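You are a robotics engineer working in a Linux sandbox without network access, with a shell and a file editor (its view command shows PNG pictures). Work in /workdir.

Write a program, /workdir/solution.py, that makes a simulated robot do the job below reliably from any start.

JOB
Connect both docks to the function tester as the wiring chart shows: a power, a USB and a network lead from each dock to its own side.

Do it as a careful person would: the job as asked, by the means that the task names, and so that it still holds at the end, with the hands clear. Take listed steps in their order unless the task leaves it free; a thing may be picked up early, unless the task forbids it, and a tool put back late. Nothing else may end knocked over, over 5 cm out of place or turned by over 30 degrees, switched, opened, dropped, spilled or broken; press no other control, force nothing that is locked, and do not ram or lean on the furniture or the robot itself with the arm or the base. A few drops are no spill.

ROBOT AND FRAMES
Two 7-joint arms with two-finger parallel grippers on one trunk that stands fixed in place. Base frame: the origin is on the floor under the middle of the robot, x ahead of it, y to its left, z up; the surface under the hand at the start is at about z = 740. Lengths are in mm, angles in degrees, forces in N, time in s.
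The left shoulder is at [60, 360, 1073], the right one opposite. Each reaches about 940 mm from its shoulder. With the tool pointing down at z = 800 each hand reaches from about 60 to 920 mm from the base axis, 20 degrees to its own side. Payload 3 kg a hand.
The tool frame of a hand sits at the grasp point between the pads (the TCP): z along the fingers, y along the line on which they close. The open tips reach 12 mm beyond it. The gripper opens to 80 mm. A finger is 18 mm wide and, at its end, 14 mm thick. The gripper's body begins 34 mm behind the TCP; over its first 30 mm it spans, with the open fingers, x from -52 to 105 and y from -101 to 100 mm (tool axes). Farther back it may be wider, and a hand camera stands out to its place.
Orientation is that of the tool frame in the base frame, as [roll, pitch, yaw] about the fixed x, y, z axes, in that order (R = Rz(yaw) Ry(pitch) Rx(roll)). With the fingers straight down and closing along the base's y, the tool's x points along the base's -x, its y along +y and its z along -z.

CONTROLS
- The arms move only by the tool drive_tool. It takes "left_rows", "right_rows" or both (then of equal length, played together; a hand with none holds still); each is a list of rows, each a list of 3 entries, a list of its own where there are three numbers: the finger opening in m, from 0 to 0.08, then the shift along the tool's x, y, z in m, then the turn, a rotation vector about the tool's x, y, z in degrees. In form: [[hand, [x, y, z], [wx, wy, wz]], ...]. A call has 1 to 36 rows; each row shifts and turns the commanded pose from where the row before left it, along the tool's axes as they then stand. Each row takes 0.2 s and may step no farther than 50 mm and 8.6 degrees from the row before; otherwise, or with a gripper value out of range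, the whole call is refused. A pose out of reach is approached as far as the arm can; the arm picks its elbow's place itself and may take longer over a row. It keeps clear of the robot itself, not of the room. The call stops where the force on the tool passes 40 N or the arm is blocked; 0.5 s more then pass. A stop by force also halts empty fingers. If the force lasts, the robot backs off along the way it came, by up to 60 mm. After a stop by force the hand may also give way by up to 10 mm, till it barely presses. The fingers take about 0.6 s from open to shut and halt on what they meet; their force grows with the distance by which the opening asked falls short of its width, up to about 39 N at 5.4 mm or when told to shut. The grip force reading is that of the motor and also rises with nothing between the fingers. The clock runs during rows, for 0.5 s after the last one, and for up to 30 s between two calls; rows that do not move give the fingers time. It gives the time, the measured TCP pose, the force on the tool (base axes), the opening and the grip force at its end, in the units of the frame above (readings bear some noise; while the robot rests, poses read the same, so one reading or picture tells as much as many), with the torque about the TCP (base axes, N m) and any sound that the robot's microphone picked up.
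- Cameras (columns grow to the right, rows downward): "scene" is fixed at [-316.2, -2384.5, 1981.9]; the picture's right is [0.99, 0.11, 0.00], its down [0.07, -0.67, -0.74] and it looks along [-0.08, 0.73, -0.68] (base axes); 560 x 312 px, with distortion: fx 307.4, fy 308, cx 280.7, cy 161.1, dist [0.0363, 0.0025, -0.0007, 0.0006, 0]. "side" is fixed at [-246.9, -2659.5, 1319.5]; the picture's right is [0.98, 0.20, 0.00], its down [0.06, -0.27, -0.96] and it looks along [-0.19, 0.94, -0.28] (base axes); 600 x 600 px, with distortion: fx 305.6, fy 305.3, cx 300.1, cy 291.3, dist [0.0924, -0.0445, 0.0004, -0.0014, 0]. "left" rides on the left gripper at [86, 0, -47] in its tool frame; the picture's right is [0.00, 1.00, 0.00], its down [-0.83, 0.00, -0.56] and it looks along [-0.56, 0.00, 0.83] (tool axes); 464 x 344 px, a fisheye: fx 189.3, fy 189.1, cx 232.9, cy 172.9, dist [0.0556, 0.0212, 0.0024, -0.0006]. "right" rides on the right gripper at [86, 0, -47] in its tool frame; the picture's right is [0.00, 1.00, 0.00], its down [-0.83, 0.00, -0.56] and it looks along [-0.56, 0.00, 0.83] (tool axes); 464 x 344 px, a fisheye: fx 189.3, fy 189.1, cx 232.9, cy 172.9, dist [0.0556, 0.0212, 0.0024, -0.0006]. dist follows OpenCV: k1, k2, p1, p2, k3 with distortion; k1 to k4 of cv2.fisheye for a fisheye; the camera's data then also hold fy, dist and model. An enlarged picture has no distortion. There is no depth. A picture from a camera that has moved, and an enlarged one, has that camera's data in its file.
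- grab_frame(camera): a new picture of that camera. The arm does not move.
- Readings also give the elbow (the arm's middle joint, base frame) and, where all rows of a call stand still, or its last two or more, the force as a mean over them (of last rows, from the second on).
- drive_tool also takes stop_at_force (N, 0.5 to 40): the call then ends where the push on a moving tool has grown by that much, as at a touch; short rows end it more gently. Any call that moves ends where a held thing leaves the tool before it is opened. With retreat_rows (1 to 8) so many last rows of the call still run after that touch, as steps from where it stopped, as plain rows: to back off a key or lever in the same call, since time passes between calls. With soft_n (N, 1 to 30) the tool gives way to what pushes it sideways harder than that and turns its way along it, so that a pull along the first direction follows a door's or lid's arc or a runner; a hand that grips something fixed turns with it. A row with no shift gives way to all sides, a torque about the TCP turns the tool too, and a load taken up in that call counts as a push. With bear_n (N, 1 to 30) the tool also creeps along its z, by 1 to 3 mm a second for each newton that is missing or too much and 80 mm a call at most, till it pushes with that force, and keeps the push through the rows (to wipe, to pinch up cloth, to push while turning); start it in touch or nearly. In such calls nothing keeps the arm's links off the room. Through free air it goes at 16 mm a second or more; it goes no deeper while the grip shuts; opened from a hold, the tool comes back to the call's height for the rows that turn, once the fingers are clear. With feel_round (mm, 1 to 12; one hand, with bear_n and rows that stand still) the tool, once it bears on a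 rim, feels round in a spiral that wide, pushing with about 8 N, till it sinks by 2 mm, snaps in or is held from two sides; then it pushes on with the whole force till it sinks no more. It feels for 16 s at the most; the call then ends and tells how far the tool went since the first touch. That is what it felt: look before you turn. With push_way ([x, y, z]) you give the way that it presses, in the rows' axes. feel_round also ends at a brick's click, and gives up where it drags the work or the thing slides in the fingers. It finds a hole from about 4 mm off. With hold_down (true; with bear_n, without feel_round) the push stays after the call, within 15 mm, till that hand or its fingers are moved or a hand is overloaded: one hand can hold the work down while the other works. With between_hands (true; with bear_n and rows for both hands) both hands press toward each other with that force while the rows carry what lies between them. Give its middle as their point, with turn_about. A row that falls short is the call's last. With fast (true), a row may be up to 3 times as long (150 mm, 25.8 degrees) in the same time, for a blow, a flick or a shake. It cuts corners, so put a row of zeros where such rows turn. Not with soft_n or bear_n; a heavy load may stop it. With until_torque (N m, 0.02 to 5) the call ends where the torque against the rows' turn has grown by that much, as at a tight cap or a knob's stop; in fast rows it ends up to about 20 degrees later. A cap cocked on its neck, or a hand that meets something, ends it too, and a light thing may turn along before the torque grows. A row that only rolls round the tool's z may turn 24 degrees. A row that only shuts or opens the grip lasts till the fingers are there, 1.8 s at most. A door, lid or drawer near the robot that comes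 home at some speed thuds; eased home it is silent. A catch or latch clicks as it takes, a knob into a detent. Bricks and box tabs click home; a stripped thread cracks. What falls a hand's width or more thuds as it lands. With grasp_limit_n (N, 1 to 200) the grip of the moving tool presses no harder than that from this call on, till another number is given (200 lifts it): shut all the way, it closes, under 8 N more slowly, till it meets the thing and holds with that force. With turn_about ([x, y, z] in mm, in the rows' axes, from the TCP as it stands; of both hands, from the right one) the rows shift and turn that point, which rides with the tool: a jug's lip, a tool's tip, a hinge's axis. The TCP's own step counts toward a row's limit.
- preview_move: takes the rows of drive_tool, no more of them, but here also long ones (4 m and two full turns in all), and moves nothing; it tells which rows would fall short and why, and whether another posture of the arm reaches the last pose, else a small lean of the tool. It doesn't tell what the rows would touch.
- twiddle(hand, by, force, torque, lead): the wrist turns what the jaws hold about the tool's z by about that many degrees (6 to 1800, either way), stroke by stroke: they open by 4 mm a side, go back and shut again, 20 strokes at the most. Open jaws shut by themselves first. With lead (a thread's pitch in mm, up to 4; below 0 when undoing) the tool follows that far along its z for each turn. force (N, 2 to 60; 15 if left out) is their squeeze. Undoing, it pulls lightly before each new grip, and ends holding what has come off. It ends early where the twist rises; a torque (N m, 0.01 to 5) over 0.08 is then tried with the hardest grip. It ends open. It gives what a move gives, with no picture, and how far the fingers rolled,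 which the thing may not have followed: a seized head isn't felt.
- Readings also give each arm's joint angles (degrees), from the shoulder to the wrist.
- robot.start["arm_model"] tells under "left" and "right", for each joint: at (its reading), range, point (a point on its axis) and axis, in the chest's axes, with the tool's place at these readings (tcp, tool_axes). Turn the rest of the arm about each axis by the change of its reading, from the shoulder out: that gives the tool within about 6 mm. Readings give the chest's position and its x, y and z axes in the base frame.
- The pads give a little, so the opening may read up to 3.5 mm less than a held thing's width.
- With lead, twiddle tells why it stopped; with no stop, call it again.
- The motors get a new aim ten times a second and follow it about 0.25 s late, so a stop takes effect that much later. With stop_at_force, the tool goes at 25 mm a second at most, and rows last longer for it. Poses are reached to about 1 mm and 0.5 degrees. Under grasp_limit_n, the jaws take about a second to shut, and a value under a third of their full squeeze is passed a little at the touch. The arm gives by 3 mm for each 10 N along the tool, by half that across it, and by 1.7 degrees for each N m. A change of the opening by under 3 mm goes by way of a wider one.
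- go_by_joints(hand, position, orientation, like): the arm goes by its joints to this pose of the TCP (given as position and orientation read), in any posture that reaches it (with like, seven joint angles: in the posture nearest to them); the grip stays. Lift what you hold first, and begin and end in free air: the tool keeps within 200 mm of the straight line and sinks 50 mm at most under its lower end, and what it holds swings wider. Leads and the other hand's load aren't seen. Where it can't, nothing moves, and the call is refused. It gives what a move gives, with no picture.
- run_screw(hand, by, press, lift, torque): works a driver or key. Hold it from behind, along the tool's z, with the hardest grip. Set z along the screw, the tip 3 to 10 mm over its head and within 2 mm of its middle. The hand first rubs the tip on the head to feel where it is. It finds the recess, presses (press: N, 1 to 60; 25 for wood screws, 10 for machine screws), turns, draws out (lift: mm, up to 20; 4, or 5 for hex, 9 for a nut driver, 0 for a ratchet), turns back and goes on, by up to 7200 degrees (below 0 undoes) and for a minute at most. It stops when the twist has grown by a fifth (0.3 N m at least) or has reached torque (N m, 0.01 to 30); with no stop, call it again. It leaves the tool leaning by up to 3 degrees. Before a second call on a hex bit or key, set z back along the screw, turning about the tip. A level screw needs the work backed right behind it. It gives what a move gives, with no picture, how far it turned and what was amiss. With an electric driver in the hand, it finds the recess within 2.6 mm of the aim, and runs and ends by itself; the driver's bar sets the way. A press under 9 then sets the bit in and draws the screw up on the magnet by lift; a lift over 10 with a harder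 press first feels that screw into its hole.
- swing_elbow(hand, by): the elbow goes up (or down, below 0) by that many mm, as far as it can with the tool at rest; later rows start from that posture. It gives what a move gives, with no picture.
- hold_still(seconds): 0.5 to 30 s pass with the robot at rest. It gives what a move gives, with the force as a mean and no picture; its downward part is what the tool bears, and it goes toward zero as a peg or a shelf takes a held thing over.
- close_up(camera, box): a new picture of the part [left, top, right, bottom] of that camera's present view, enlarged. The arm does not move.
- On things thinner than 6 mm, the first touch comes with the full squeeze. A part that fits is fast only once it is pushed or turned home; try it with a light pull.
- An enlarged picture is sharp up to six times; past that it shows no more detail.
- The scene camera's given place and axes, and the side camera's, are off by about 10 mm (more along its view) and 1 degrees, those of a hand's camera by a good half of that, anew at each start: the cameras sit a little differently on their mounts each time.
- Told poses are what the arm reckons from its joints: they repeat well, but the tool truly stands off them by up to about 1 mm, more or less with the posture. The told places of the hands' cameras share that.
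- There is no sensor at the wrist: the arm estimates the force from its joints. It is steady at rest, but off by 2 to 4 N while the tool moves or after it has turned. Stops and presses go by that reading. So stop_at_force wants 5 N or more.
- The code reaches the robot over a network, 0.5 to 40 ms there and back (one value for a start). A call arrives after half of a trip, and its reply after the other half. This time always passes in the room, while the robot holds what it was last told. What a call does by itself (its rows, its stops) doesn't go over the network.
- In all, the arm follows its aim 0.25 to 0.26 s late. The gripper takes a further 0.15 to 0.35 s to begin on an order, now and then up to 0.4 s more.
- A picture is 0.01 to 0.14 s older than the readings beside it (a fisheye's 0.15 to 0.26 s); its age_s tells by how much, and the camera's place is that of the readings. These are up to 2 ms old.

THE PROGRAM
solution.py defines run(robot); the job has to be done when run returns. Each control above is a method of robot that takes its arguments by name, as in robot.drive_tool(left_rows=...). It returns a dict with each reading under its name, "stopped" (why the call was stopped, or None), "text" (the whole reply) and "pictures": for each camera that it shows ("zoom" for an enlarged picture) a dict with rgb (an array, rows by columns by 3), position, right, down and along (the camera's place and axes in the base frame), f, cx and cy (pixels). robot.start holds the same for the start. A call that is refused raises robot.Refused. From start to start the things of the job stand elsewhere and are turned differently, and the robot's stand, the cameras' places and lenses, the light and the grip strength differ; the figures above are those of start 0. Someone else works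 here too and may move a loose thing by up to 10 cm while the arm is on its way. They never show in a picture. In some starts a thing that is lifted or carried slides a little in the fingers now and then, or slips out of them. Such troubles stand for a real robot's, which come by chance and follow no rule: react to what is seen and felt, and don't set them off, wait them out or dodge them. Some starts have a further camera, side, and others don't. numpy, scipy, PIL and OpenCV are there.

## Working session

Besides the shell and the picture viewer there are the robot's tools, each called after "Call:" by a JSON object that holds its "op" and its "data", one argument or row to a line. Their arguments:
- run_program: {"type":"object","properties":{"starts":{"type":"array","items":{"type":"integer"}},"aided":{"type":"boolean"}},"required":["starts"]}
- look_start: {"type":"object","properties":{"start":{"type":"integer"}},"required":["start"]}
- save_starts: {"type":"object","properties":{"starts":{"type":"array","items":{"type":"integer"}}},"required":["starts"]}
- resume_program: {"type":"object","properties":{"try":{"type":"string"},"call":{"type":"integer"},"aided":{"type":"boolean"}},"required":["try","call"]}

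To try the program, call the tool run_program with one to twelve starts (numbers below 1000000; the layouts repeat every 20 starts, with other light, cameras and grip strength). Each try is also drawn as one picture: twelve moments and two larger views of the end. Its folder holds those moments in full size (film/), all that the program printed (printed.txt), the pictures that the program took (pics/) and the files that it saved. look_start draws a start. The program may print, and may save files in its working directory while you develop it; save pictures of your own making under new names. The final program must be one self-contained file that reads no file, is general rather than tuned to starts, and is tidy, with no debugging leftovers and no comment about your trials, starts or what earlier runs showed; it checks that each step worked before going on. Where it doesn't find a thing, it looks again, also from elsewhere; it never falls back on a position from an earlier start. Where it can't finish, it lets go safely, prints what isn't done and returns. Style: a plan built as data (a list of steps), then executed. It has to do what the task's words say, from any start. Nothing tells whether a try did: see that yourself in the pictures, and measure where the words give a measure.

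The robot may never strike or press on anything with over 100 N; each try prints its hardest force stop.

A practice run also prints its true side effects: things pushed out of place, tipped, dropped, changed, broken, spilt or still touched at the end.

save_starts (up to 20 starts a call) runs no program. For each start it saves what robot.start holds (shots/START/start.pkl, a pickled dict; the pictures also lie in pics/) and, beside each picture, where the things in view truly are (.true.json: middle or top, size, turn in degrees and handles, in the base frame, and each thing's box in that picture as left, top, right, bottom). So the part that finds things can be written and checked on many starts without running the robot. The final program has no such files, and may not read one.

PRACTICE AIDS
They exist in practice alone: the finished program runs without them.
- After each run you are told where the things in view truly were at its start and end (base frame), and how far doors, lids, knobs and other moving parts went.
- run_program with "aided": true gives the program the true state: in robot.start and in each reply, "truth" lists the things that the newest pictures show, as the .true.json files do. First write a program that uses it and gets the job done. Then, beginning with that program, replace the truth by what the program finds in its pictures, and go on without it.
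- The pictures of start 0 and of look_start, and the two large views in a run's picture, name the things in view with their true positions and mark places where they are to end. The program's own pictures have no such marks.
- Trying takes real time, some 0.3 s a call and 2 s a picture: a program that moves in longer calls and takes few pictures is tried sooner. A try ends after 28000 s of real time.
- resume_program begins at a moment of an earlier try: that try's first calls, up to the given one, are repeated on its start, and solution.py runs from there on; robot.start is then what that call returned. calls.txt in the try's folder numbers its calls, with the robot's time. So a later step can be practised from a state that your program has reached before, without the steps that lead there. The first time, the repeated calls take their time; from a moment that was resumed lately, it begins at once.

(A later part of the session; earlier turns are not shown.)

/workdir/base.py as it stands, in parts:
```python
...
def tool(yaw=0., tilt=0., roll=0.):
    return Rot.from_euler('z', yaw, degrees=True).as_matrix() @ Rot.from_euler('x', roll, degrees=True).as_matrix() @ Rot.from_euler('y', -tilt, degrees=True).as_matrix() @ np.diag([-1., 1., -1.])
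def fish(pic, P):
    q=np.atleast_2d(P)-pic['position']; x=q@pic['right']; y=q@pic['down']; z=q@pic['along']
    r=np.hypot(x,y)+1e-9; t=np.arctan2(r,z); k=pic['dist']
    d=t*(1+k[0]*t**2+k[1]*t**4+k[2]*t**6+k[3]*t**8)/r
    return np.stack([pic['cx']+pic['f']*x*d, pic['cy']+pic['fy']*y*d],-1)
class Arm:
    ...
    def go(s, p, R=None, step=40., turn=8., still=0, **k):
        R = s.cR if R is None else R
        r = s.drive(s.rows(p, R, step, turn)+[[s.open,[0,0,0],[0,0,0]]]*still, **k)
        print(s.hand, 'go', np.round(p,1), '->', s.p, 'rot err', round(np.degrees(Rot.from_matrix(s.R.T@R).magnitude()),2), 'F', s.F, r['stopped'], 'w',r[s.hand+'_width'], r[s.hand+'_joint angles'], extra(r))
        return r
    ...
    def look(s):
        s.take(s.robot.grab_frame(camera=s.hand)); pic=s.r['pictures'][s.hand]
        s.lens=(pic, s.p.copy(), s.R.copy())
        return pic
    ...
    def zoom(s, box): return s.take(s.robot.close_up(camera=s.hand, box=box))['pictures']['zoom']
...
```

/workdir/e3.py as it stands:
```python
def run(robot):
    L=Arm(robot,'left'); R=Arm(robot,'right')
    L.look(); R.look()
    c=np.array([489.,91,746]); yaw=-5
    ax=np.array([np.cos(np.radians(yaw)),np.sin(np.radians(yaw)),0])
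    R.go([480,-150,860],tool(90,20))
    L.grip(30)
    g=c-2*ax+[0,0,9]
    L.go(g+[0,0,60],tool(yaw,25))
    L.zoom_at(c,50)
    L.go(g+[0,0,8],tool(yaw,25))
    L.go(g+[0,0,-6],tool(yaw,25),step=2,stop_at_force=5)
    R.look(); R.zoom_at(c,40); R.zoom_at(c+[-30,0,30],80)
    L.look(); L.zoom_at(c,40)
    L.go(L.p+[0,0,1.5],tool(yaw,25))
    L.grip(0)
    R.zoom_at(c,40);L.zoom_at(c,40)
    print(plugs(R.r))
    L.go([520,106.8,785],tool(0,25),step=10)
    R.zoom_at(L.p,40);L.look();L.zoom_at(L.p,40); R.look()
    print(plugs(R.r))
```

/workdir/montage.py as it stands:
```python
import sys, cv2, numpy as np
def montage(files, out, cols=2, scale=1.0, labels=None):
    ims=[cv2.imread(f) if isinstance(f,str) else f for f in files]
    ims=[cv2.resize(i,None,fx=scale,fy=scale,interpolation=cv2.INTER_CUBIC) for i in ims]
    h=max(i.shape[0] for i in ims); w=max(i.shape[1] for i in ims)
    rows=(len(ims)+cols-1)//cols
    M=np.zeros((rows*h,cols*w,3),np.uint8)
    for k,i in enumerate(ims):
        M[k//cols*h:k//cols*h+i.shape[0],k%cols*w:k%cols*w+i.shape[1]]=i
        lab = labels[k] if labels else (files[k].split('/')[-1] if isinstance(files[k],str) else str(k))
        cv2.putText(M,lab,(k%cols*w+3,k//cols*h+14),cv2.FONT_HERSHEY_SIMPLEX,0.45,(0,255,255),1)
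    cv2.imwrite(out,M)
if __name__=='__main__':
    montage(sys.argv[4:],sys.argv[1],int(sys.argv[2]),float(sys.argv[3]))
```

```bash
cd /workdir; cat > last.sh <<'E'
D=$(ls -d runs/* | tail -1); echo $D; cat $D/printed.txt; python3 montage.py v/a.png ${1:-4} ${2:-1} $(ls $D/pics/*.png | grep -v 000_)
E
bash last.sh
```

```text
runs/005_start0
Traceback (most recent call last):
  File "solution.py", line 70, in run
    L.look(); R.look()
    ~~~~~~^^
  File "solution.py", line 52, in look
    s.take(s.robot.grab_frame(camera=s.hand)); pic=s.r['pictures'][s.hand]
    ~~~~~~^^^^^^^^^^^^^^^^^^^^^^^^^^^^^^^^^^^
  File "solution.py", line 21, in take
    s.p = np.array(r[s.hand+'_position'], float); s.R = rot(r[s.hand+'_orientation'])
                   ~^^^^^^^^^^^^^^^^^^^^
KeyError: 'left_position'
```

View /workdir/v/a.png

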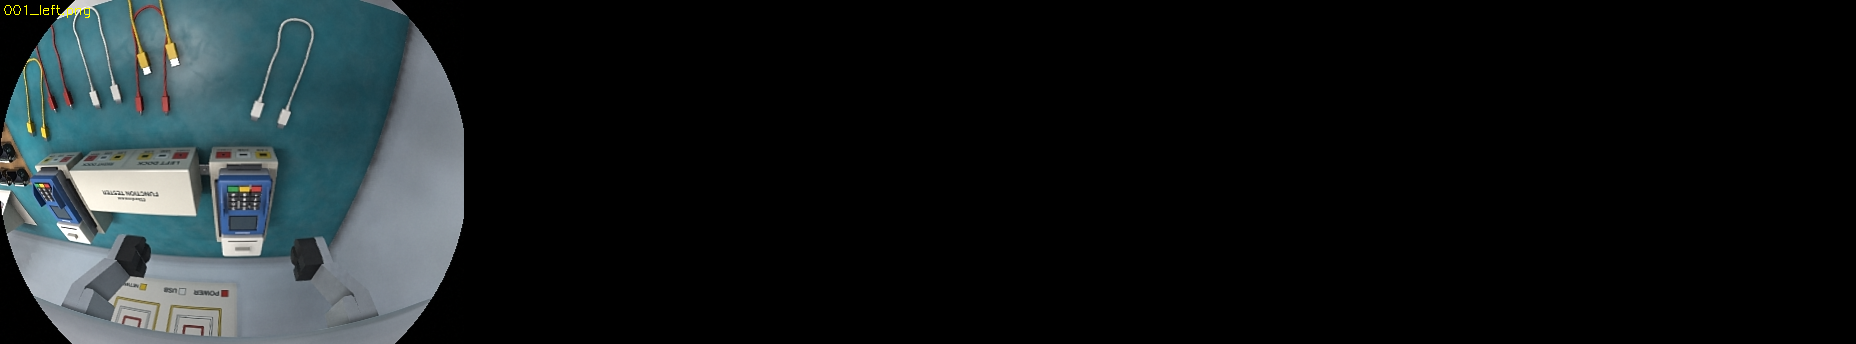

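```bash
cd /workdir; python3 - <<'E'
s=open('base.py').read()
s=s.replace("        s.r = r\n","        s.r = r\n        if s.hand+'_position' not in r: return r\n")
open('base.py','w').write(s)
E
cat base.py e3.py > solution.py
```

```text
(no output)
```

Call:
{"op": "run_program", "data": {
  "starts": [0],
  "aided": true
}}

```text
start 0: the program ran to its end; ended at 14 s after 22 calls; force stops 0; side effects: wt plug left power a is still touched; picture: runs/006_start0/film.png
truly, at the start (base frame, mm): power lead middle [387.0, 74.0, 743.0]; power plug middle [489.0, 91.0, 746.0], turned -95.0 degrees; power plug middle [485.0, 40.0, 746.0], turned -95.0 degrees; usb lead middle [414.0, 306.0, 742.0]; usb plug middle [517.0, 305.0, 744.0], turned -105.0 degrees; usb plug middle [503.0, 255.0, 744.0], turned -105.0 degrees; network lead middle [306.0, 71.0, 742.0]; network plug middle [401.0, 114.0, 747.0], turned -80.0 degrees; network plug middle [410.0, 63.0, 747.0], turned -80.0 degrees; power lead middle [353.0, -157.0, 743.0]; power plug middle [452.0, -128.0, 746.0], turned -88.0 degrees; power plug middle [454.0, -180.0, 746.0], turned -88.0 degrees; usb lead middle [360.0, -41.0, 742.0]; usb plug middle [457.0, -6.0, 744.0], turned -85.0 degrees; usb plug middle [462.0, -58.0, 744.0], turned -85.0 degrees; network lead middle [414.0, -232.0, 743.0]
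truly, at the end (base frame, mm): power lead middle [406.0, 73.0, 752.0]; power plug middle [521.0, 106.0, 775.0], turned -90.0 degrees; power plug middle [485.0, 38.0, 746.0], turned -86.0 degrees; usb lead middle [414.0, 306.0, 742.0]; usb plug middle [517.0, 305.0, 744.0], turned -105.0 degrees; usb plug middle [503.0, 255.0, 744.0], turned -105.0 degrees; network lead middle [306.0, 71.0, 742.0]; network plug middle [401.0, 114.0, 747.0], turned -80.0 degrees; network plug middle [410.0, 63.0, 747.0], turned -80.0 degrees; power lead middle [353.0, -157.0, 743.0]; power plug middle [452.0, -128.0, 746.0], turned -88.0 degrees; power plug middle [454.0, -180.0, 746.0], turned -88.0 degrees; usb lead middle [360.0, -41.0, 742.0]; usb plug middle [457.0, -6.0, 744.0], turned -85.0 degrees; usb plug middle [462.0, -58.0, 744.0], turned -85.0 degrees; network lead middle [414.0, -232.0, 743.0]
right go [ 480 -150  860] -> [ 480.2 -149.9  859.4] rot err 0.22 F [-0.5  1.2  1.5] None w 80.0 [22.4, 9.1, 3.7, 145.0, 46.7, 23.9, -106.8] []
left grip 30 -> 29.9 0.1 [ 0.6  0.3 -0.5] [ 499.7  204.6 1031. ] []
left go [487.   91.2 815. ] -> [487.   91.2 815. ] rot err 0.15 F [ 1.8  0.1 -2.8] None w 29.9 [37.7, 21.9, -12.1, 135.5, -90.6, 4.8, 111.9] []
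left go [487.   91.2 763. ] -> [487.2  90.9 763.3] rot err 0.24 F [-1.6  0.9 -2.2] None w 29.9 [-4.2, 34.2, 30.6, 131.8, -108.7, 23.5, 118.2] []
left go [487.   91.2 749. ] -> [487.5  91.4 754.9] rot err 0.21 F [-0.3 -0.6  2.5] stopped in row 7 (left hand): the force on the tool changed by as much as was asked; the commanded pose now lies on the row's line, as far along as the tool got w 29.9 [-7.9, 37.0, 34.2, 131.4, -110.6, 26.2, 118.0] ["stopped in row 7 (left hand): the force on the tool changed by as much as was asked; the commanded pose now lies on the row's line, as far along as the tool got"]
left go [487.5  91.4 756.4] -> [487.3  91.4 756. ] rot err 0.37 F [0.1 0.7 0. ] None w 29.9 [-7.9, 36.8, 34.2, 131.5, -110.2, 26.3, 118.2] []
left grip 0 -> 11.0 39.1 [1.4 0.5 0.8] [487.3  91.2 756.1] []
[('p', [489.0, 91.0, 746.0], -5.0, 0), ('p', [485.0, 40.0, 746.0], -5.0, 0), ('u', [517.0, 305.0, 744.0], -15.0, 0), ('u', [503.0, 255.0, 744.0], -15.0, 0), ('n', [401.0, 114.0, 747.0], 10.0, -1), ('n', [410.0, 63.0, 747.0], 10.0, -2), ('p', [452.0, -128.0, 746.0], 2.0, 0), ('p', [454.0, -180.0, 746.0], 2.0, 0), ('u', [457.0, -6.0, 744.0], 5.0, 0), ('u', [462.0, -58.0, 744.0], 5.0, 0)]
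left go [520.  106.8 785. ] -> [519.6 106.7 785.4] rot err 0.3 F [-0.2 -0.6 -0.5] None w 11.0 [-10.0, 33.1, 34.1, 130.8, -100.9, 25.0, 112.4] []
[('p', [521.0, 106.0, 775.0], 0.0, 0), ('p', [485.0, 38.0, 746.0], 4.0, 0), ('u', [517.0, 305.0, 744.0], -15.0, 0), ('u', [503.0, 255.0, 744.0], -15.0, 0), ('n', [401.0, 114.0, 747.0], 10.0, 0), ('n', [410.0, 63.0, 747.0], 10.0, -2), ('p', [452.0, -128.0, 746.0], 2.0, 0), ('p', [454.0, -180.0, 746.0], 2.0, 0), ('u', [457.0, -6.0, 744.0], 5.0, 0), ('u', [462.0, -58.0, 744.0], 5.0, 0)]
```

```bash
cd /workdir; bash last.sh
```

```text
runs/006_start0
right go [ 480 -150  860] -> [ 480.2 -149.9  859.4] rot err 0.22 F [-0.5  1.2  1.5] None w 80.0 [22.4, 9.1, 3.7, 145.0, 46.7, 23.9, -106.8] []
left grip 30 -> 29.9 0.1 [ 0.6  0.3 -0.5] [ 499.7  204.6 1031. ] []
left go [487.   91.2 815. ] -> [487.   91.2 815. ] rot err 0.15 F [ 1.8  0.1 -2.8] None w 29.9 [37.7, 21.9, -12.1, 135.5, -90.6, 4.8, 111.9] []
left go [487.   91.2 763. ] -> [487.2  90.9 763.3] rot err 0.24 F [-1.6  0.9 -2.2] None w 29.9 [-4.2, 34.2, 30.6, 131.8, -108.7, 23.5, 118.2] []
left go [487.   91.2 749. ] -> [487.5  91.4 754.9] rot err 0.21 F [-0.3 -0.6  2.5] stopped in row 7 (left hand): the force on the tool changed by as much as was asked; the commanded pose now lies on the row's line, as far along as the tool got w 29.9 [-7.9, 37.0, 34.2, 131.4, -110.6, 26.2, 118.0] ["stopped in row 7 (left hand): the force on the tool changed by as much as was asked; the commanded pose now lies on the row's line, as far along as the tool got"]
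left go [487.5  91.4 756.4] -> [487.3  91.4 756. ] rot err 0.37 F [0.1 0.7 0. ] None w 29.9 [-7.9, 36.8, 34.2, 131.5, -110.2, 26.3, 118.2] []
left grip 0 -> 11.0 39.1 [1.4 0.5 0.8] [487.3  91.2 756.1] []
[('p', [489.0, 91.0, 746.0], -5.0, 0), ('p', [485.0, 40.0, 746.0], -5.0, 0), ('u', [517.0, 305.0, 744.0], -15.0, 0), ('u', [503.0, 255.0, 744.0], -15.0, 0), ('n', [401.0, 114.0, 747.0], 10.0, -1), ('n', [410.0, 63.0, 747.0], 10.0, -2), ('p', [452.0, -128.0, 746.0], 2.0, 0), ('p', [454.0, -180.0, 746.0], 2.0, 0), ('u', [457.0, -6.0, 744.0], 5.0, 0), ('u', [462.0, -58.0, 744.0], 5.0, 0)]
left go [520.  106.8 785. ] -> [519.6 106.7 785.4] rot err 0.3 F [-0.2 -0.6 -0.5] None w 11.0 [-10.0, 33.1, 34.1, 130.8, -100.9, 25.0, 112.4] []
[('p', [521.0, 106.0, 775.0], 0.0, 0), ('p', [485.0, 38.0, 746.0], 4.0, 0), ('u', [517.0, 305.0, 744.0], -15.0, 0), ('u', [503.0, 255.0, 744.0], -15.0, 0), ('n', [401.0, 114.0, 747.0], 10.0, 0), ('n', [410.0, 63.0, 747.0], 10.0, -2), ('p', [452.0, -128.0, 746.0], 2.0, 0), ('p', [454.0, -180.0, 746.0], 2.0, 0), ('u', [457.0, -6.0, 744.0], 5.0, 0), ('u', [462.0, -58.0, 744.0], 5.0, 0)]
```

View /workdir/v/a.png

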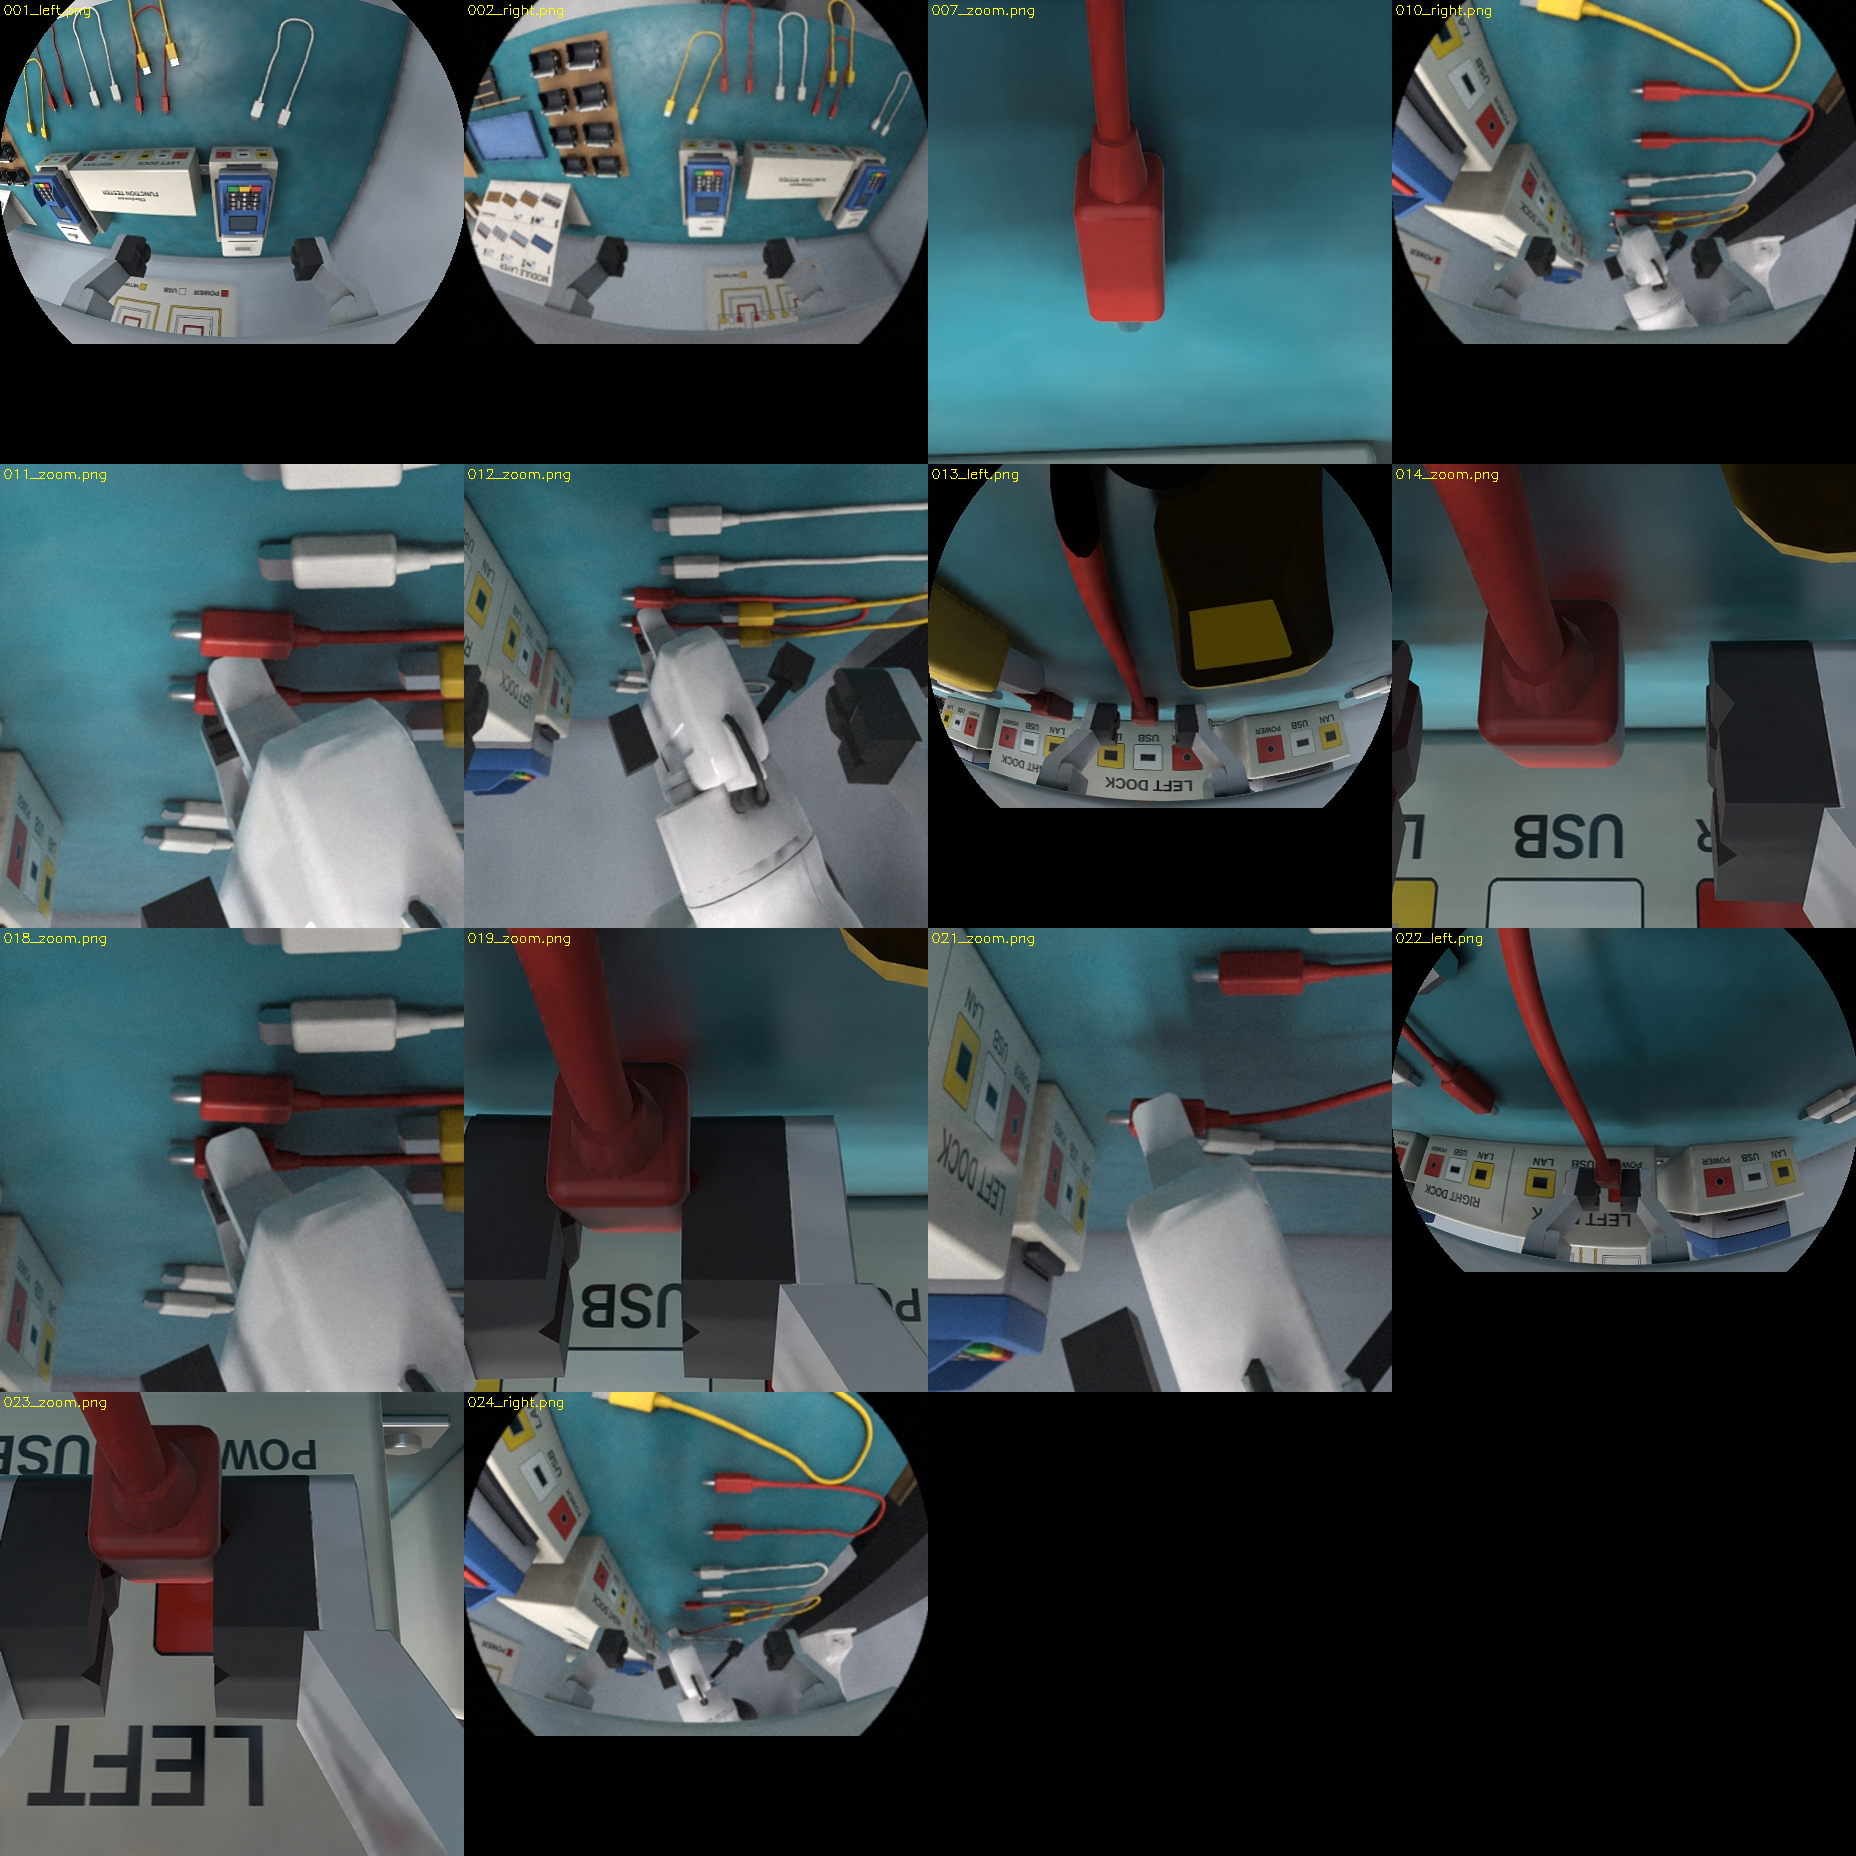

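```bash
cd /workdir; cat > vis.py <<'E'
from scipy.optimize import least_squares
TABLE_Z=740.; SOCKET_Z=775.5
SOCKETS=[(side*y,k,dev) for side in (1,-1) for y,k,dev in ((32,'network',0),(68,'usb',0),(104,'power',0),(184,'power',1),(220,'usb',1),(256,'network',1))]
def turn_z(d): return Rot.from_euler('z', d, degrees=True).as_matrix()
class View:
    def __init__(s, pic, mount=np.zeros(6)):
        s.pic=pic; s.rgb=pic['rgb'].astype(np.float32); s.set(mount)
    def set(s, mount):
        A=np.stack([s.pic[k] for k in ('right','down','along')],1)
        s.o=s.pic['position']+A@mount[:3]
        s.A=A@Rot.from_rotvec(mount[3:],degrees=True).as_matrix()
    def project(s,P):
        q=(np.asarray(P,float)-s.o)@s.A; p=s.pic
        if p.get('model')=='fisheye':
            r=np.hypot(q[...,0],q[...,1])+1e-9; t=np.arctan2(r,q[...,2]); k=p['dist']
            d=np.where(t<1.15,t*(1+k[0]*t**2+k[1]*t**4+k[2]*t**6+k[3]*t**8),9.)/r
        else: d=1/np.maximum(q[...,2],1e-3)
        return np.stack([p['cx']+p['f']*q[...,0]*d, p['cy']+p.get('fy',p['f'])*q[...,1]*d],-1)
    def sample(s,P,img=None):
        uv=s.project(P).astype(np.float32)
        return cv2.remap(s.rgb if img is None else img,uv[...,0],uv[...,1],cv2.INTER_LINEAR,borderValue=(np.nan,)*3)
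def chroma(rgb):
    r,g,b=np.moveaxis(rgb,-1,0); t=r+g+b+30
    return (r-np.maximum(g,b))/t, (np.minimum(r,g)-b)/t
def find_panel(view):
    red,yel=chroma(cv2.GaussianBlur(view.rgb,(0,0),1.0))
    img=np.dstack([np.clip(red,0,.2),np.clip(yel,0,.2),red*0])
    X,Y=np.meshgrid(np.arange(450,880,3.),np.arange(-200,200,3.),indexing='ij')
    best=(-1,)
    for yaw in np.arange(-12,12.1,1.):
        R=turn_z(yaw); score=0
        for y,k,_ in SOCKETS:
            if k=='usb': continue
            for dy in (-8,8):
                P=np.stack([X,Y,X*0+SOCKET_Z],-1)+R@[0,y+dy,0]
                score=score+np.nan_to_num(view.sample(P,img)[...,int(k=='network')])
        i=np.unravel_index(score.argmax(),score.shape)
        if score[i]>best[0]: best=(score[i],X[i],Y[i],yaw)
    return best
E
cat > e4.py <<'E'
def aim(target, dist, yaw, elev, tilt, roll=0):
    R=tool(yaw,tilt,roll)
    cam=target-dist*(turn_z(yaw)@[np.cos(np.radians(elev)),0,-np.sin(np.radians(elev))])
    return cam-R@[86,0,-47],R
def zoom_on(a,P):
    uv=fish(a.cam(),P); lo=np.maximum(uv.min(0)-3,0); hi=np.minimum(uv.max(0)+3,[464,344])
    return a.zoom([int(lo[0]),int(lo[1]),int(hi[0]),int(hi[1])])
def run(robot):
    L=Arm(robot,'left'); R=Arm(robot,'right'); out=[]
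    R.go([450,-380,1050],tool())
    for a,sg in ((L,1),(R,-1)):
        a.go([400,sg*60,960],tool(0,18),still=3)
        pic=a.look(); b=find_panel(View(pic)); print(b)
        out.append((a.hand,'first',pic,b))
        O=np.array([b[1],b[2],SOCKET_Z]); M=turn_z(b[3])
        for dist,yaw,elev,tilt,roll,y in ((300,0,35,15,0,140),(230,30,35,20,0,140),(230,-30,35,20,0,140),(220,0,35,20,25,140),(220,0,35,20,-25,140),(200,0,50,-5,0,140),(200,0,22,35,0,140),(170,0,20,25,0,70),(170,0,20,25,0,220)):
            p,Rr=aim(O+M@[0,sg*y,0],dist,yaw+b[3],elev,tilt,roll)
            a.go(p,Rr,still=4)
            w=135 if y==140 else 55
            P=np.array([O+M@[0,sg*y+dy,dz] for dy in (-w,w) for dz in (-20,20)])
            out.append((a.hand,'cal',zoom_on(a,P),a.p,a.R))
        a.go([420,sg*130,1000],tool(0,-20),still=3)
        out.append((a.hand,'top',a.look(),a.p,a.R))
        out.append((a.hand,'top',a.zoom([112,32,352,272]),a.p,a.R))
        a.go([450,sg*380,1050],tool())
    pickle.dump(out,open('data.pkl','wb'))
E
cat base.py vis.py e4.py > solution.py
```

```text
(no output)
```

Call:
{"op": "run_program", "data": {
  "starts": [0,17,19]
}}

```text
start 0: the program ran to its end; ended at 56 s after 49 calls; force stops 0; side effects: none; picture: runs/007_start0/film.png
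truly, at the start (base frame, mm): power lead middle [387.0, 74.0, 743.0]; power plug middle [489.0, 91.0, 746.0], turned -95.0 degrees; power plug middle [485.0, 40.0, 746.0], turned -95.0 degrees; usb lead middle [414.0, 306.0, 742.0]; usb plug middle [517.0, 305.0, 744.0], turned -105.0 degrees; usb plug middle [503.0, 255.0, 744.0], turned -105.0 degrees; network lead middle [306.0, 71.0, 742.0]; network plug middle [401.0, 114.0, 747.0], turned -80.0 degrees; network plug middle [410.0, 63.0, 747.0], turned -80.0 degrees; power lead middle [353.0, -157.0, 743.0]; power plug middle [452.0, -128.0, 746.0], turned -88.0 degrees; power plug middle [454.0, -180.0, 746.0], turned -88.0 degrees; usb lead middle [360.0, -41.0, 742.0]; usb plug middle [457.0, -6.0, 744.0], turned -85.0 degrees; usb plug middle [462.0, -58.0, 744.0], turned -85.0 degrees; network lead middle [414.0, -232.0, 743.0]
truly, at the end (base frame, mm): power lead middle [387.0, 74.0, 743.0]; power plug middle [489.0, 91.0, 746.0], turned -95.0 degrees; power plug middle [485.0, 40.0, 746.0], turned -95.0 degrees; usb lead middle [414.0, 306.0, 742.0]; usb plug middle [517.0, 305.0, 744.0], turned -105.0 degrees; usb plug middle [503.0, 255.0, 744.0], turned -105.0 degrees; network lead middle [306.0, 71.0, 742.0]; network plug middle [401.0, 114.0, 747.0], turned -80.0 degrees; network plug middle [410.0, 63.0, 747.0], turned -80.0 degrees; power lead middle [353.0, -157.0, 743.0]; power plug middle [452.0, -128.0, 746.0], turned -88.0 degrees; power plug middle [454.0, -180.0, 746.0], turned -88.0 degrees; usb lead middle [360.0, -41.0, 742.0]; usb plug middle [457.0, -6.0, 744.0], turned -85.0 degrees; usb plug middle [462.0, -58.0, 744.0], turned -85.0 degrees; network lead middle [414.0,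 -232.0, 743.0]
.5, -37.4, 29.0, 95.8] ['the left forearm leant on something, up to 11 N', 'stops so far: 3']
right go [ 501.7 -126.8  888.3] -> [ 502.3 -126.9  888.7] rot err 0.14 F [1.4 0.8 0.7] None w 80.0 [-27.9, 17.2, 43.5, 151.1, -37.3, -11.7, 54.4] ['the left forearm leant on something, up to 15 N', 'stops so far: 3']
right go [ 501.7 -139.2  888.3] -> [ 502.3 -138.8  888.3] rot err 0.35 F [-2.1  0.4  0.6] None w 80.0 [21.3, 10.1, 11.7, 137.4, -54.5, 42.2, 73.1] ['the left forearm leant on something, up to 5 N', 'stops so far: 3']
right go [ 538.  -133.   874.4] -> [ 537.9 -132.6  874.6] rot err 0.41 F [0.2 2.4 1.5] None w 80.0 [5.0, 17.4, 19.9, 128.2, -5.9, 40.0, 29.3] ['the left forearm leant on something, up to 5 N', 'stops so far: 3']
right go [ 497.  -133.   861.2] -> [ 496.9 -132.6  861. ] rot err 0.1 F [-0.7  0.2 -0.7] None w 80.0 [92.5, 29.0, -58.6, 154.2, -4.0, -17.4, 47.6] ['the left forearm leant on something, up to 10 N', 'stops so far: 3']
right go [523.1 -63.  827.4] -> [ 507.8 -100.6  844.9] rot err 5.2 F [0.  0.2 0.9] stopped in row 4 (left hand): the arm was blocked (hand on the other arm); the commanded pose is now the measured one w 80.0 [83.5, 28.1, -49.1, 147.5, -6.9, -10.2, 49.4] ['the left forearm leant on something, up to 59 N', 'hardest press of base, trunk or arm so far: 56 N', 'stops so far: 4', 'stopped in row 4 (left hand): the arm was blocked (hand on the other arm); the commanded pose is now the measured one']
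right go [ 523.1 -213.   827.4] -> [ 523.9 -213.7  827.6] rot err 0.28 F [0.  0.4 0.1] None w 80.0 [55.5, 22.8, -38.4, 151.4, -19.0, -14.1, 41.8] ['the left forearm leant on something, up to 32 N', 'hardest press of base, trunk or arm so far: 56 N', 'stops so far: 4']
right go [ 420 -130 1000] -> [ 420.3 -130.   999.5] rot err 0.41 F [-0.8  2.5  0.3] None w 80.0 [44.9, -5.6, -15.9, 133.8, 8.7, 69.3, 25.4] ['the left forearm leant on something, up to 27 N', 'hardest press of base, trunk or arm so far: 56 N', 'stops so far: 4']
right go [ 450 -380 1050] -> [ 420.9 -137.2 1001. ] rot err 19.31 F [-1.1  0.4  0.3] stopped in row 2 (left hand): the arm was blocked (forearm on something outside); the commanded pose is now the measured one w 80.0 [44.1, -6.4, -15.6, 134.4, 7.8, 69.1, 25.4] ['the left forearm leant on something, up to 68 N', 'hardest press of base, trunk or arm so far: 56 N', 'stops so far: 5', 'stopped in row 2 (left hand): the arm was blocked (forearm on something outside); the commanded pose is now the measured one']

start 17: the program ran to its end; ended at 59 s after 49 calls; force stops 0; side effects: none; picture: runs/007_start17/film.png
truly, at the start (base frame, mm): power lead middle [463.0, 42.0, 743.0]; power plug middle [558.0, 82.0, 746.0], turned -82.0 degrees; power plug middle [565.0, 30.0, 746.0], turned -82.0 degrees; usb lead middle [410.0, 219.0, 742.0]; usb plug middle [487.0, 287.0, 744.0], turned -63.0 degrees; usb plug middle [511.0, 241.0, 744.0], turned -66.0 degrees; network lead middle [427.0, 165.0, 744.0]; network plug middle [532.0, 178.0, 747.0], turned -96.0 degrees; network plug middle [524.0, 127.0, 747.0], turned -99.0 degrees; power lead middle [512.0, -153.0, 745.0]; power plug middle [618.0, -142.0, 746.0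], turned -98.0 degrees; power plug middle [602.0, -194.0, 746.0], turned -94.0 degrees; usb lead middle [527.0, -118.0, 742.0]; usb plug middle [602.0, -47.0, 744.0], turned -61.0 degrees; usb plug middle [626.0, -93.0, 744.0], turned -62.0 degrees; network lead middle [471.0, -213.0, 743.0]
truly, at the end (base frame, mm): power lead middle [463.0, 42.0, 743.0]; power plug middle [558.0, 82.0, 746.0], turned -82.0 degrees; power plug middle [565.0, 30.0, 746.0], turned -82.0 degrees; usb lead middle [410.0, 219.0, 742.0]; usb plug middle [487.0, 287.0, 744.0], turned -63.0 degrees; usb plug middle [511.0, 241.0, 744.0], turned -66.0 degrees; network lead middle [427.0, 165.0, 744.0]; network plug middle [532.0, 178.0, 747.0], turned -96.0 degrees; network plug middle [524.0, 127.0, 747.0], turned -99.0 degrees; power lead middle [512.0, -153.0, 745.0]; power plug middle [618.0, -142.0, 746.0], turned -98.0 degrees; power plug middle [602.0, -194.0, 746.0], turned -94.0 degrees; usb lead middle [527.0, -118.0, 742.0]; usb plug middle [602.0, -47.0, 744.0], turned -61.0 degrees; usb plug middle [626.0, -93.0, 744.0], turned -62.0 degrees; network lead middle [471.0, -213.0, 743.0]
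 155.4 861.5] rot err 0.33 F [ 0.6 -0.5 -0.7] None w 80.0 [3.0, 20.9, 13.7, 128.8, -105.6, 13.4, 115.9] []
left go [610.1  86.  827.4] -> [610.3  85.7 827.9] rot err 0.21 F [-0.4 -0.3  0.3] None w 80.0 [4.7, 31.8, 18.8, 119.5, -73.3, 18.2, 87.4] []
left go [610.1 236.  827.4] -> [610.5 235.1 827.2] rot err 0.24 F [ 0.6 -0.1  2. ] None w 80.0 [-6.5, 26.8, 11.6, 127.8, -83.1, 6.2, 84.5] []
left go [ 420  130 1000] -> [ 419.6  129.8 1000.2] rot err 0.23 F [-0.5  0.9  0.3] None w 80.0 [-29.4, -10.1, 56.8, 133.4, 17.9, 71.4, 16.9] []
left go [ 450  380 1050] -> [ 449.8  379.5 1050.4] rot err 0.41 F [-0.6 -0.1 -0.6] None w 80.0 [-35.6, -30.6, 31.0, 148.1, 17.8, 60.1, -17.7] []
right go [400 -60 960] -> [400.1 -59.2 960.1] rot err 0.22 F [ 1.3 -0.4  1.2] None w 80.0 [6.6, -12.8, 37.7, 153.2, -11.5, 24.4, 54.5] []
(np.float32(3.1140046), np.float64(675.0), np.float64(13.0), np.float64(0.0))
right go [ 524.5 -127.   924.4] -> [ 524.4 -127.   924.7] rot err 0.23 F [ 1.  -0.1 -0.8] None w 80.0 [-4.2, 5.4, 30.0, 141.3, -25.3, 22.1, 47.9] []
right go [ 595.7 -172.8  892.7] -> [ 595.9 -172.6  893.3] rot err 0.1 F [ 2.4 -0.5  0.6] None w 80.0 [-18.6, 18.6, 33.8, 135.9, -24.7, 10.1, 5.8] []
right go [595.7 -81.2 892.7] -> [595.7 -81.4 892.6] rot err 0.25 F [0.4 2.2 2.2] None w 80.0 [24.1, 21.0, 5.3, 121.3, -36.9, 32.4, 89.3] []
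right go [ 591.7 -120.8  888.3] -> [ 591.5 -121.3  888.7] rot err 0.07 F [1.9 0.5 0.1] None w 80.0 [-25.8, 27.2, 43.1, 136.7, -24.1, -2.9, 38.7] []
right go [ 591.7 -133.2  888.3] -> [ 592.  -133.7  888.6] rot err 0.27 F [ 0.5 -0.2  1.6] None w 80.0 [20.4, 20.3, 8.7, 122.4, -53.6, 44.1, 65.9] []
right go [ 628.  -127.   874.4] -> [ 628.  -127.1  874.6] rot err 0.28 F [1.6 0.3 0. ] None w 80.0 [1.7, 29.8, 21.6, 109.2, -11.8, 47.9, 29.4] []
right go [ 587.  -127.   861.2] -> [ 587.2 -127.2  861.7] rot err 0.26 F [1.7 0.  1. ] None w 80.0 [42.5, 23.9, -24.6, 125.7, -97.7, 3.2, 119.6] []
right go [613.1 -57.  827.4] -> [612.9 -57.2 827.6] rot err 0.3 F [ 2.2 -0.8  0.5] None w 80.0 [29.5, 31.6, -4.0, 119.0, -51.7, 11.0, 76.1] []
right go [ 613.1 -207.   827.4] -> [ 613.2 -207.4  828.2] rot err 0.21 F [0.9 1.1 1.7] None w 80.0 [21.3, 26.7, -12.8, 130.0, -58.8, -1.4, 70.3] []
right go [ 420 -130 1000] -> [ 420.3 -129.9 1000.7] rot err 0.22 F [0.9 0.  0. ] None w 80.0 [-4.2, -6.3, 32.5, 133.4, 13.1, 70.6, 21.1] []
right go [ 450 -380 1050] -> [ 449.9 -381.  1050.6] rot err 0.45 F [ 1.6 -0.3 -0.1] None w 80.0 [-14.7, -26.8, 11.0, 148.5, 6.2, 58.0, -8.4] []

start 19: the program ran to its end; ended at 61 s after 49 calls; force stops 0; side effects: none; picture: runs/007_start19/film.png
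truly, at the start (base frame, mm): power lead middle [473.0, 170.0, 743.0]; power plug middle [573.0, 195.0, 746.0], turned -91.0 degrees; power plug middle [572.0, 143.0, 746.0], turned -91.0 degrees; usb lead middle [405.0, 399.0, 742.0]; usb plug middle [506.0, 422.0, 744.0], turned -92.0 degrees; usb plug middle [504.0, 370.0, 744.0], turned -92.0 degrees; network lead middle [419.0, 319.0, 743.0]; network plug middle [524.0, 314.0, 747.0], turned -107.0 degrees; network plug middle [509.0, 265.0, 747.0], turned -107.0 degrees; power lead middle [480.0, -23.0, 743.0]; power plug middle [588.0, -24.0, 746.0], turned -123.0 degrees; power plug middle [560.0, -67.0, 746.0], turned -123.0 degrees; usb lead middle [427.0, 36.0, 742.0]; usb plug middle [528.0, 54.0, 744.0], turned -95.0 degrees; usb plug middle [524.0, 2.0, 744.0], turned -95.0 degrees; network lead middle [400.0, -197.0, 743.0]
truly, at the end (base frame, mm): power lead middle [473.0, 170.0, 743.0]; power plug middle [573.0, 195.0, 746.0], turned -91.0 degrees; power plug middle [572.0, 143.0, 746.0], turned -91.0 degrees; usb lead middle [405.0, 399.0, 742.0]; usb plug middle [506.0, 422.0, 744.0], turned -92.0 degrees; usb plug middle [504.0, 370.0, 744.0], turned -92.0 degrees; network lead middle [419.0, 319.0, 743.0]; network plug middle [524.0, 314.0, 747.0], turned -107.0 degrees; network plug middle [509.0, 265.0, 747.0], turned -107.0 degrees; power lead middle [480.0, -23.0, 743.0]; power plug middle [588.0, -24.0, 746.0], turned -123.0 degrees; power plug middle [560.0, -67.0, 746.0], turned -123.0 degrees; usb lead middle [427.0, 36.0, 742.0]; usb plug middle [528.0, 54.0, 744.0], turned -95.0 degrees; usb plug middle [524.0, 2.0, 744.0], turned -95.0 degrees; network lead middle [400.0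, -197.0, 743.0]

right go [479.5 -37.  924.4] -> [478.5 -35.  924.3] rot err 0.41 F [-0.9 -0.6  2. ] None w 80.1 [16.9, 6.8, 20.9, 138.2, -27.0, 25.6, 60.5] ['hardest press of base, trunk or arm so far: 115 N', 'stops so far: 3']
right go [550.7 -82.8 892.7] -> [550.  -80.7 893.5] rot err 0.33 F [-3.2 -3.   1.4] None w 80.1 [2.2, 16.2, 23.9, 136.6, -26.4, 9.6, 19.2] ['hardest press of base, trunk or arm so far: 115 N', 'stops so far: 3']
right go [550.7   8.8 892.7] -> [549.5   2.1 892.9] rot err 5.84 F [ 0.8 -3.2 -0.6] None w 80.1 [35.2, 21.9, 3.6, 119.3, -35.3, 34.7, 91.2] ['right hand out of reach, approached as far as the arm can: row 8 (row 8: the arm would meet the other arm; short by 9.0 mm and 6.0 degrees)', 'hardest press of base, trunk or arm so far: 115 N', 'stops so far: 3']
right go [546.7 -30.8 888.3] -> [549.1 -37.6 888.7] rot err 5.62 F [ 1.1 -3.4  1.1] None w 80.1 [-11.4, 25.7, 38.1, 136.4, -25.3, -4.2, 44.7] ['hardest press of base, trunk or arm so far: 115 N', 'stops so far: 3']
right go [546.7 -43.2 888.3] -> [550.8 -50.  888.6] rot err 6.51 F [-3.4 -1.1  0.6] None w 80.1 [32.5, 20.2, 5.1, 122.2, -49.4, 42.2, 66.2] ['hardest press of base, trunk or arm so far: 115 N', 'stops so far: 3']
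right go [583.  -37.  874.4] -> [585.9 -39.3 874.6] rot err 6.35 F [-0.7 -0.6  0.5] None w 80.1 [12.0, 29.3, 19.6, 109.8, -6.8, 45.8, 28.6] ['hardest press of base, trunk or arm so far: 115 N', 'stops so far: 3']
right go [542.  -37.  861.2] -> [545.4 -42.8 862. ] rot err 6.3 F [-0.8 -2.1  0.6] None w 80.1 [80.3, 36.7, -56.4, 126.1, -81.4, -13.7, 119.2] ['hardest press of base, trunk or arm so far: 115 N', 'stops so far: 3']
right go [568.1  33.  827.4] -> [564.4  31.7 831.9] rot err 6.29 F [-1.6 -2.1  1.6] None w 80.1 [40.8, 31.9, -6.0, 118.5, -46.5, 9.8, 75.9] ['hardest press of base, trunk or arm so far: 115 N', 'stops so far: 3']
right go [ 568.1 -117.   827.4] -> [ 579.2 -118.1  824.5] rot err 6.29 F [-1.2 -3.1  1.3] None w 80.1 [34.5, 27.6, -16.5, 130.8, -54.5, -4.1, 71.6] ['hardest press of base, trunk or arm so far: 115 N', 'stops so far: 3']
right go [ 420 -130 1000] -> [ 433.7 -154.1  996.3] rot err 6.25 F [-1.8 -0.3 -0.2] None w 80.1 [-4.4, -5.7, 29.1, 133.7, 12.3, 70.0, 12.1] ['hardest press of base, trunk or arm so far: 115 N', 'stops so far: 3']
right go [ 450 -380 1050] -> [ 488.8 -402.1 1034.7] rot err 6.53 F [-2.5 -1.2  0.7] None w 80.1 [-16.0, -17.4, 9.2, 142.7, 6.6, 55.4, -17.0] ['hardest press of base, trunk or arm so far: 115 N', 'stops so far: 3']
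```

```bash
cd /workdir; bash last.sh 6 0.65 | cut -c1-200; ls runs/009*
```

```text
runs/007_start19
right go [ 450 -380 1050] -> [ 449.6 -379.9 1050. ] rot err 0.14 F [-0.4 -1.8 -0.1] None w 80.1 [15.3, -27.6, -17.5, 148.6, -9.3, 58.2, 4.6] []
left go [400  60 960] -> [399.6  60.2 960. ] rot err 0.31 F [1.1 0.1 0.1] None w 80.1 [4.8, -13.3, 39.7, 153.4, -9.5, 24.3, 53.1] []
(np.float32(3.1131163), np.float64(630.0), np.float64(97.0), np.float64(-1.0))
left go [482.  239.6 924.4] -> [482.2 240.1 924.1] rot err 0.28 F [-0.5 -1.4 -1.3] None w 80.1 [-1.5, -7.6, 17.8, 158.0, -6.6, 14.8, 21.5] []
left go [552.4 192.6 892.7] -> [553.  193.3 892.6] rot err 0.3 F [ 0.3 -1.1 -0.5] None w 80.1 [-3.8, 10.6, 22.1, 138.5, -48.2, 25.3, 89.3] []
left go [554.  284.1 892.7] -> [554.6 284.2 892.2] rot err 0.23 F [ 2.1 -1.6  0.3] None w 80.1 [-56.5, 15.0, 58.8, 148.2, -20.6, 7.2, -11.3] []
left go [549.2 244.7 888.3] -> [549.8 244.9 888.1] rot err 0.38 F [ 1.8  0.4 -1.3] None w 80.1 [-7.4, 10.2, 24.6, 139.0, -65.3, 36.0, 66.9] []
left go [549.  232.2 888.3] -> [549.8 232.1 888.7] rot err 0.19 F [ 0.2 -1.2 -0.1] None w 80.1 [-60.4, 27.3, 63.7, 149.7, -21.9, -2.5, 21.9] []
left go [585.5 237.8 874.4] -> [585.5 238.1 874.4] rot err 0.24 F [-0.9 -0.6  0.7] None w 80.1 [-34.9, 26.7, 48.1, 124.5, -26.7, 45.5, 30.3] []
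left go [544.4 238.5 861.2] -> [585.6 237.2 875.6] rot err 39.9 F [-1.2 -1.4  0.9] stopped in row 1 (left hand): the arm was blocked; the commanded pose is now the measured one w 80.1 [-57.9, 58.9, 77
left go [569.3 168.1 827.4] -> [569.6 169.2 827.2] rot err 0.49 F [ 1.2  0.4 -1.8] None w 80.1 [-50.6, 54.2, 68.1, 132.3, -105.8, 47.0, 89.5] ['the left forearm leant on something, up to 13 N', 'stops
left go [571.9 318.  827.4] -> [569.3 220.3 830.1] rot err 1.22 F [-0.2 -1.  -1.2] stopped in row 3 (left hand): the arm was blocked (forearm on something outside); the commanded pose is now the measu
left go [ 420  130 1000] -> [ 419.6  129.6 1000.1] rot err 0.3 F [-0.2 -0.6  2.1] None w 80.1 [-62.4, 49.1, 100.1, 131.6, -33.7, 79.6, 61.3] ['hardest press of base, trunk or arm so far: 115 N', 'stop
left go [ 450  380 1050] -> [ 425.7  178.5 1010. ] rot err 15.71 F [-0.5 -0.5  0.8] stopped in row 3 (left hand): the arm was blocked (forearm on something outside); the commanded pose is now the meas
right go [400 -60 960] -> [398.4 -58.  959.8] rot err 0.32 F [-1.  -2.2  1.5] None w 80.1 [21.2, -11.0, 22.3, 152.8, -18.7, 25.5, 59.5] ['hardest press of base, trunk or arm so far: 115 N', 'stops so 
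(np.float32(3.093851), np.float64(630.0), np.float64(103.0), np.float64(0.0))
right go [479.5 -37.  924.4] -> [478.5 -35.  924.3] rot err 0.41 F [-0.9 -0.6  2. ] None w 80.1 [16.9, 6.8, 20.9, 138.2, -27.0, 25.6, 60.5] ['hardest press of base, trunk or arm so far: 115 N', 'stops
right go [550.7 -82.8 892.7] -> [550.  -80.7 893.5] rot err 0.33 F [-3.2 -3.   1.4] None w 80.1 [2.2, 16.2, 23.9, 136.6, -26.4, 9.6, 19.2] ['hardest press of base, trunk or arm so far: 115 N', 'stops 
right go [550.7   8.8 892.7] -> [549.5   2.1 892.9] rot err 5.84 F [ 0.8 -3.2 -0.6] None w 80.1 [35.2, 21.9, 3.6, 119.3, -35.3, 34.7, 91.2] ['right hand out of reach, approached as far as the arm can:
right go [546.7 -30.8 888.3] -> [549.1 -37.6 888.7] rot err 5.62 F [ 1.1 -3.4  1.1] None w 80.1 [-11.4, 25.7, 38.1, 136.4, -25.3, -4.2, 44.7] ['hardest press of base, trunk or arm so far: 115 N', 'sto
right go [546.7 -43.2 888.3] -> [550.8 -50.  888.6] rot err 6.51 F [-3.4 -1.1  0.6] None w 80.1 [32.5, 20.2, 5.1, 122.2, -49.4, 42.2, 66.2] ['hardest press of base, trunk or arm so far: 115 N', 'stops
right go [583.  -37.  874.4] -> [585.9 -39.3 874.6] rot err 6.35 F [-0.7 -0.6  0.5] None w 80.1 [12.0, 29.3, 19.6, 109.8, -6.8, 45.8, 28.6] ['hardest press of base, trunk or arm so far: 115 N', 'stops
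right go [542.  -37.  861.2] -> [545.4 -42.8 862. ] rot err 6.3 F [-0.8 -2.1  0.6] None w 80.1 [80.3, 36.7, -56.4, 126.1, -81.4, -13.7, 119.2] ['hardest press of base, trunk or arm so far: 115 N', 'st
right go [568.1  33.  827.4] -> [564.4  31.7 831.9] rot err 6.29 F [-1.6 -2.1  1.6] None w 80.1 [40.8, 31.9, -6.0, 118.5, -46.5, 9.8, 75.9] ['hardest press of base, trunk or arm so far: 115 N', 'stops
right go [ 568.1 -117.   827.4] -> [ 579.2 -118.1  824.5] rot err 6.29 F [-1.2 -3.1  1.3] None w 80.1 [34.5, 27.6, -16.5, 130.8, -54.5, -4.1, 71.6] ['hardest press of base, trunk or arm so far: 115 N'
right go [ 420 -130 1000] -> [ 433.7 -154.1  996.3] rot err 6.25 F [-1.8 -0.3 -0.2] None w 80.1 [-4.4, -5.7, 29.1, 133.7, 12.3, 70.0, 12.1] ['hardest press of base, trunk or arm so far: 115 N', 'stops
right go [ 450 -380 1050] -> [ 488.8 -402.1 1034.7] rot err 6.53 F [-2.5 -1.2  0.7] None w 80.1 [-16.0, -17.4, 9.2, 142.7, 6.6, 55.4, -17.0] ['hardest press of base, trunk or arm so far: 115 N', 'stopls: cannot access 'runs/009*': No such file or directory
```

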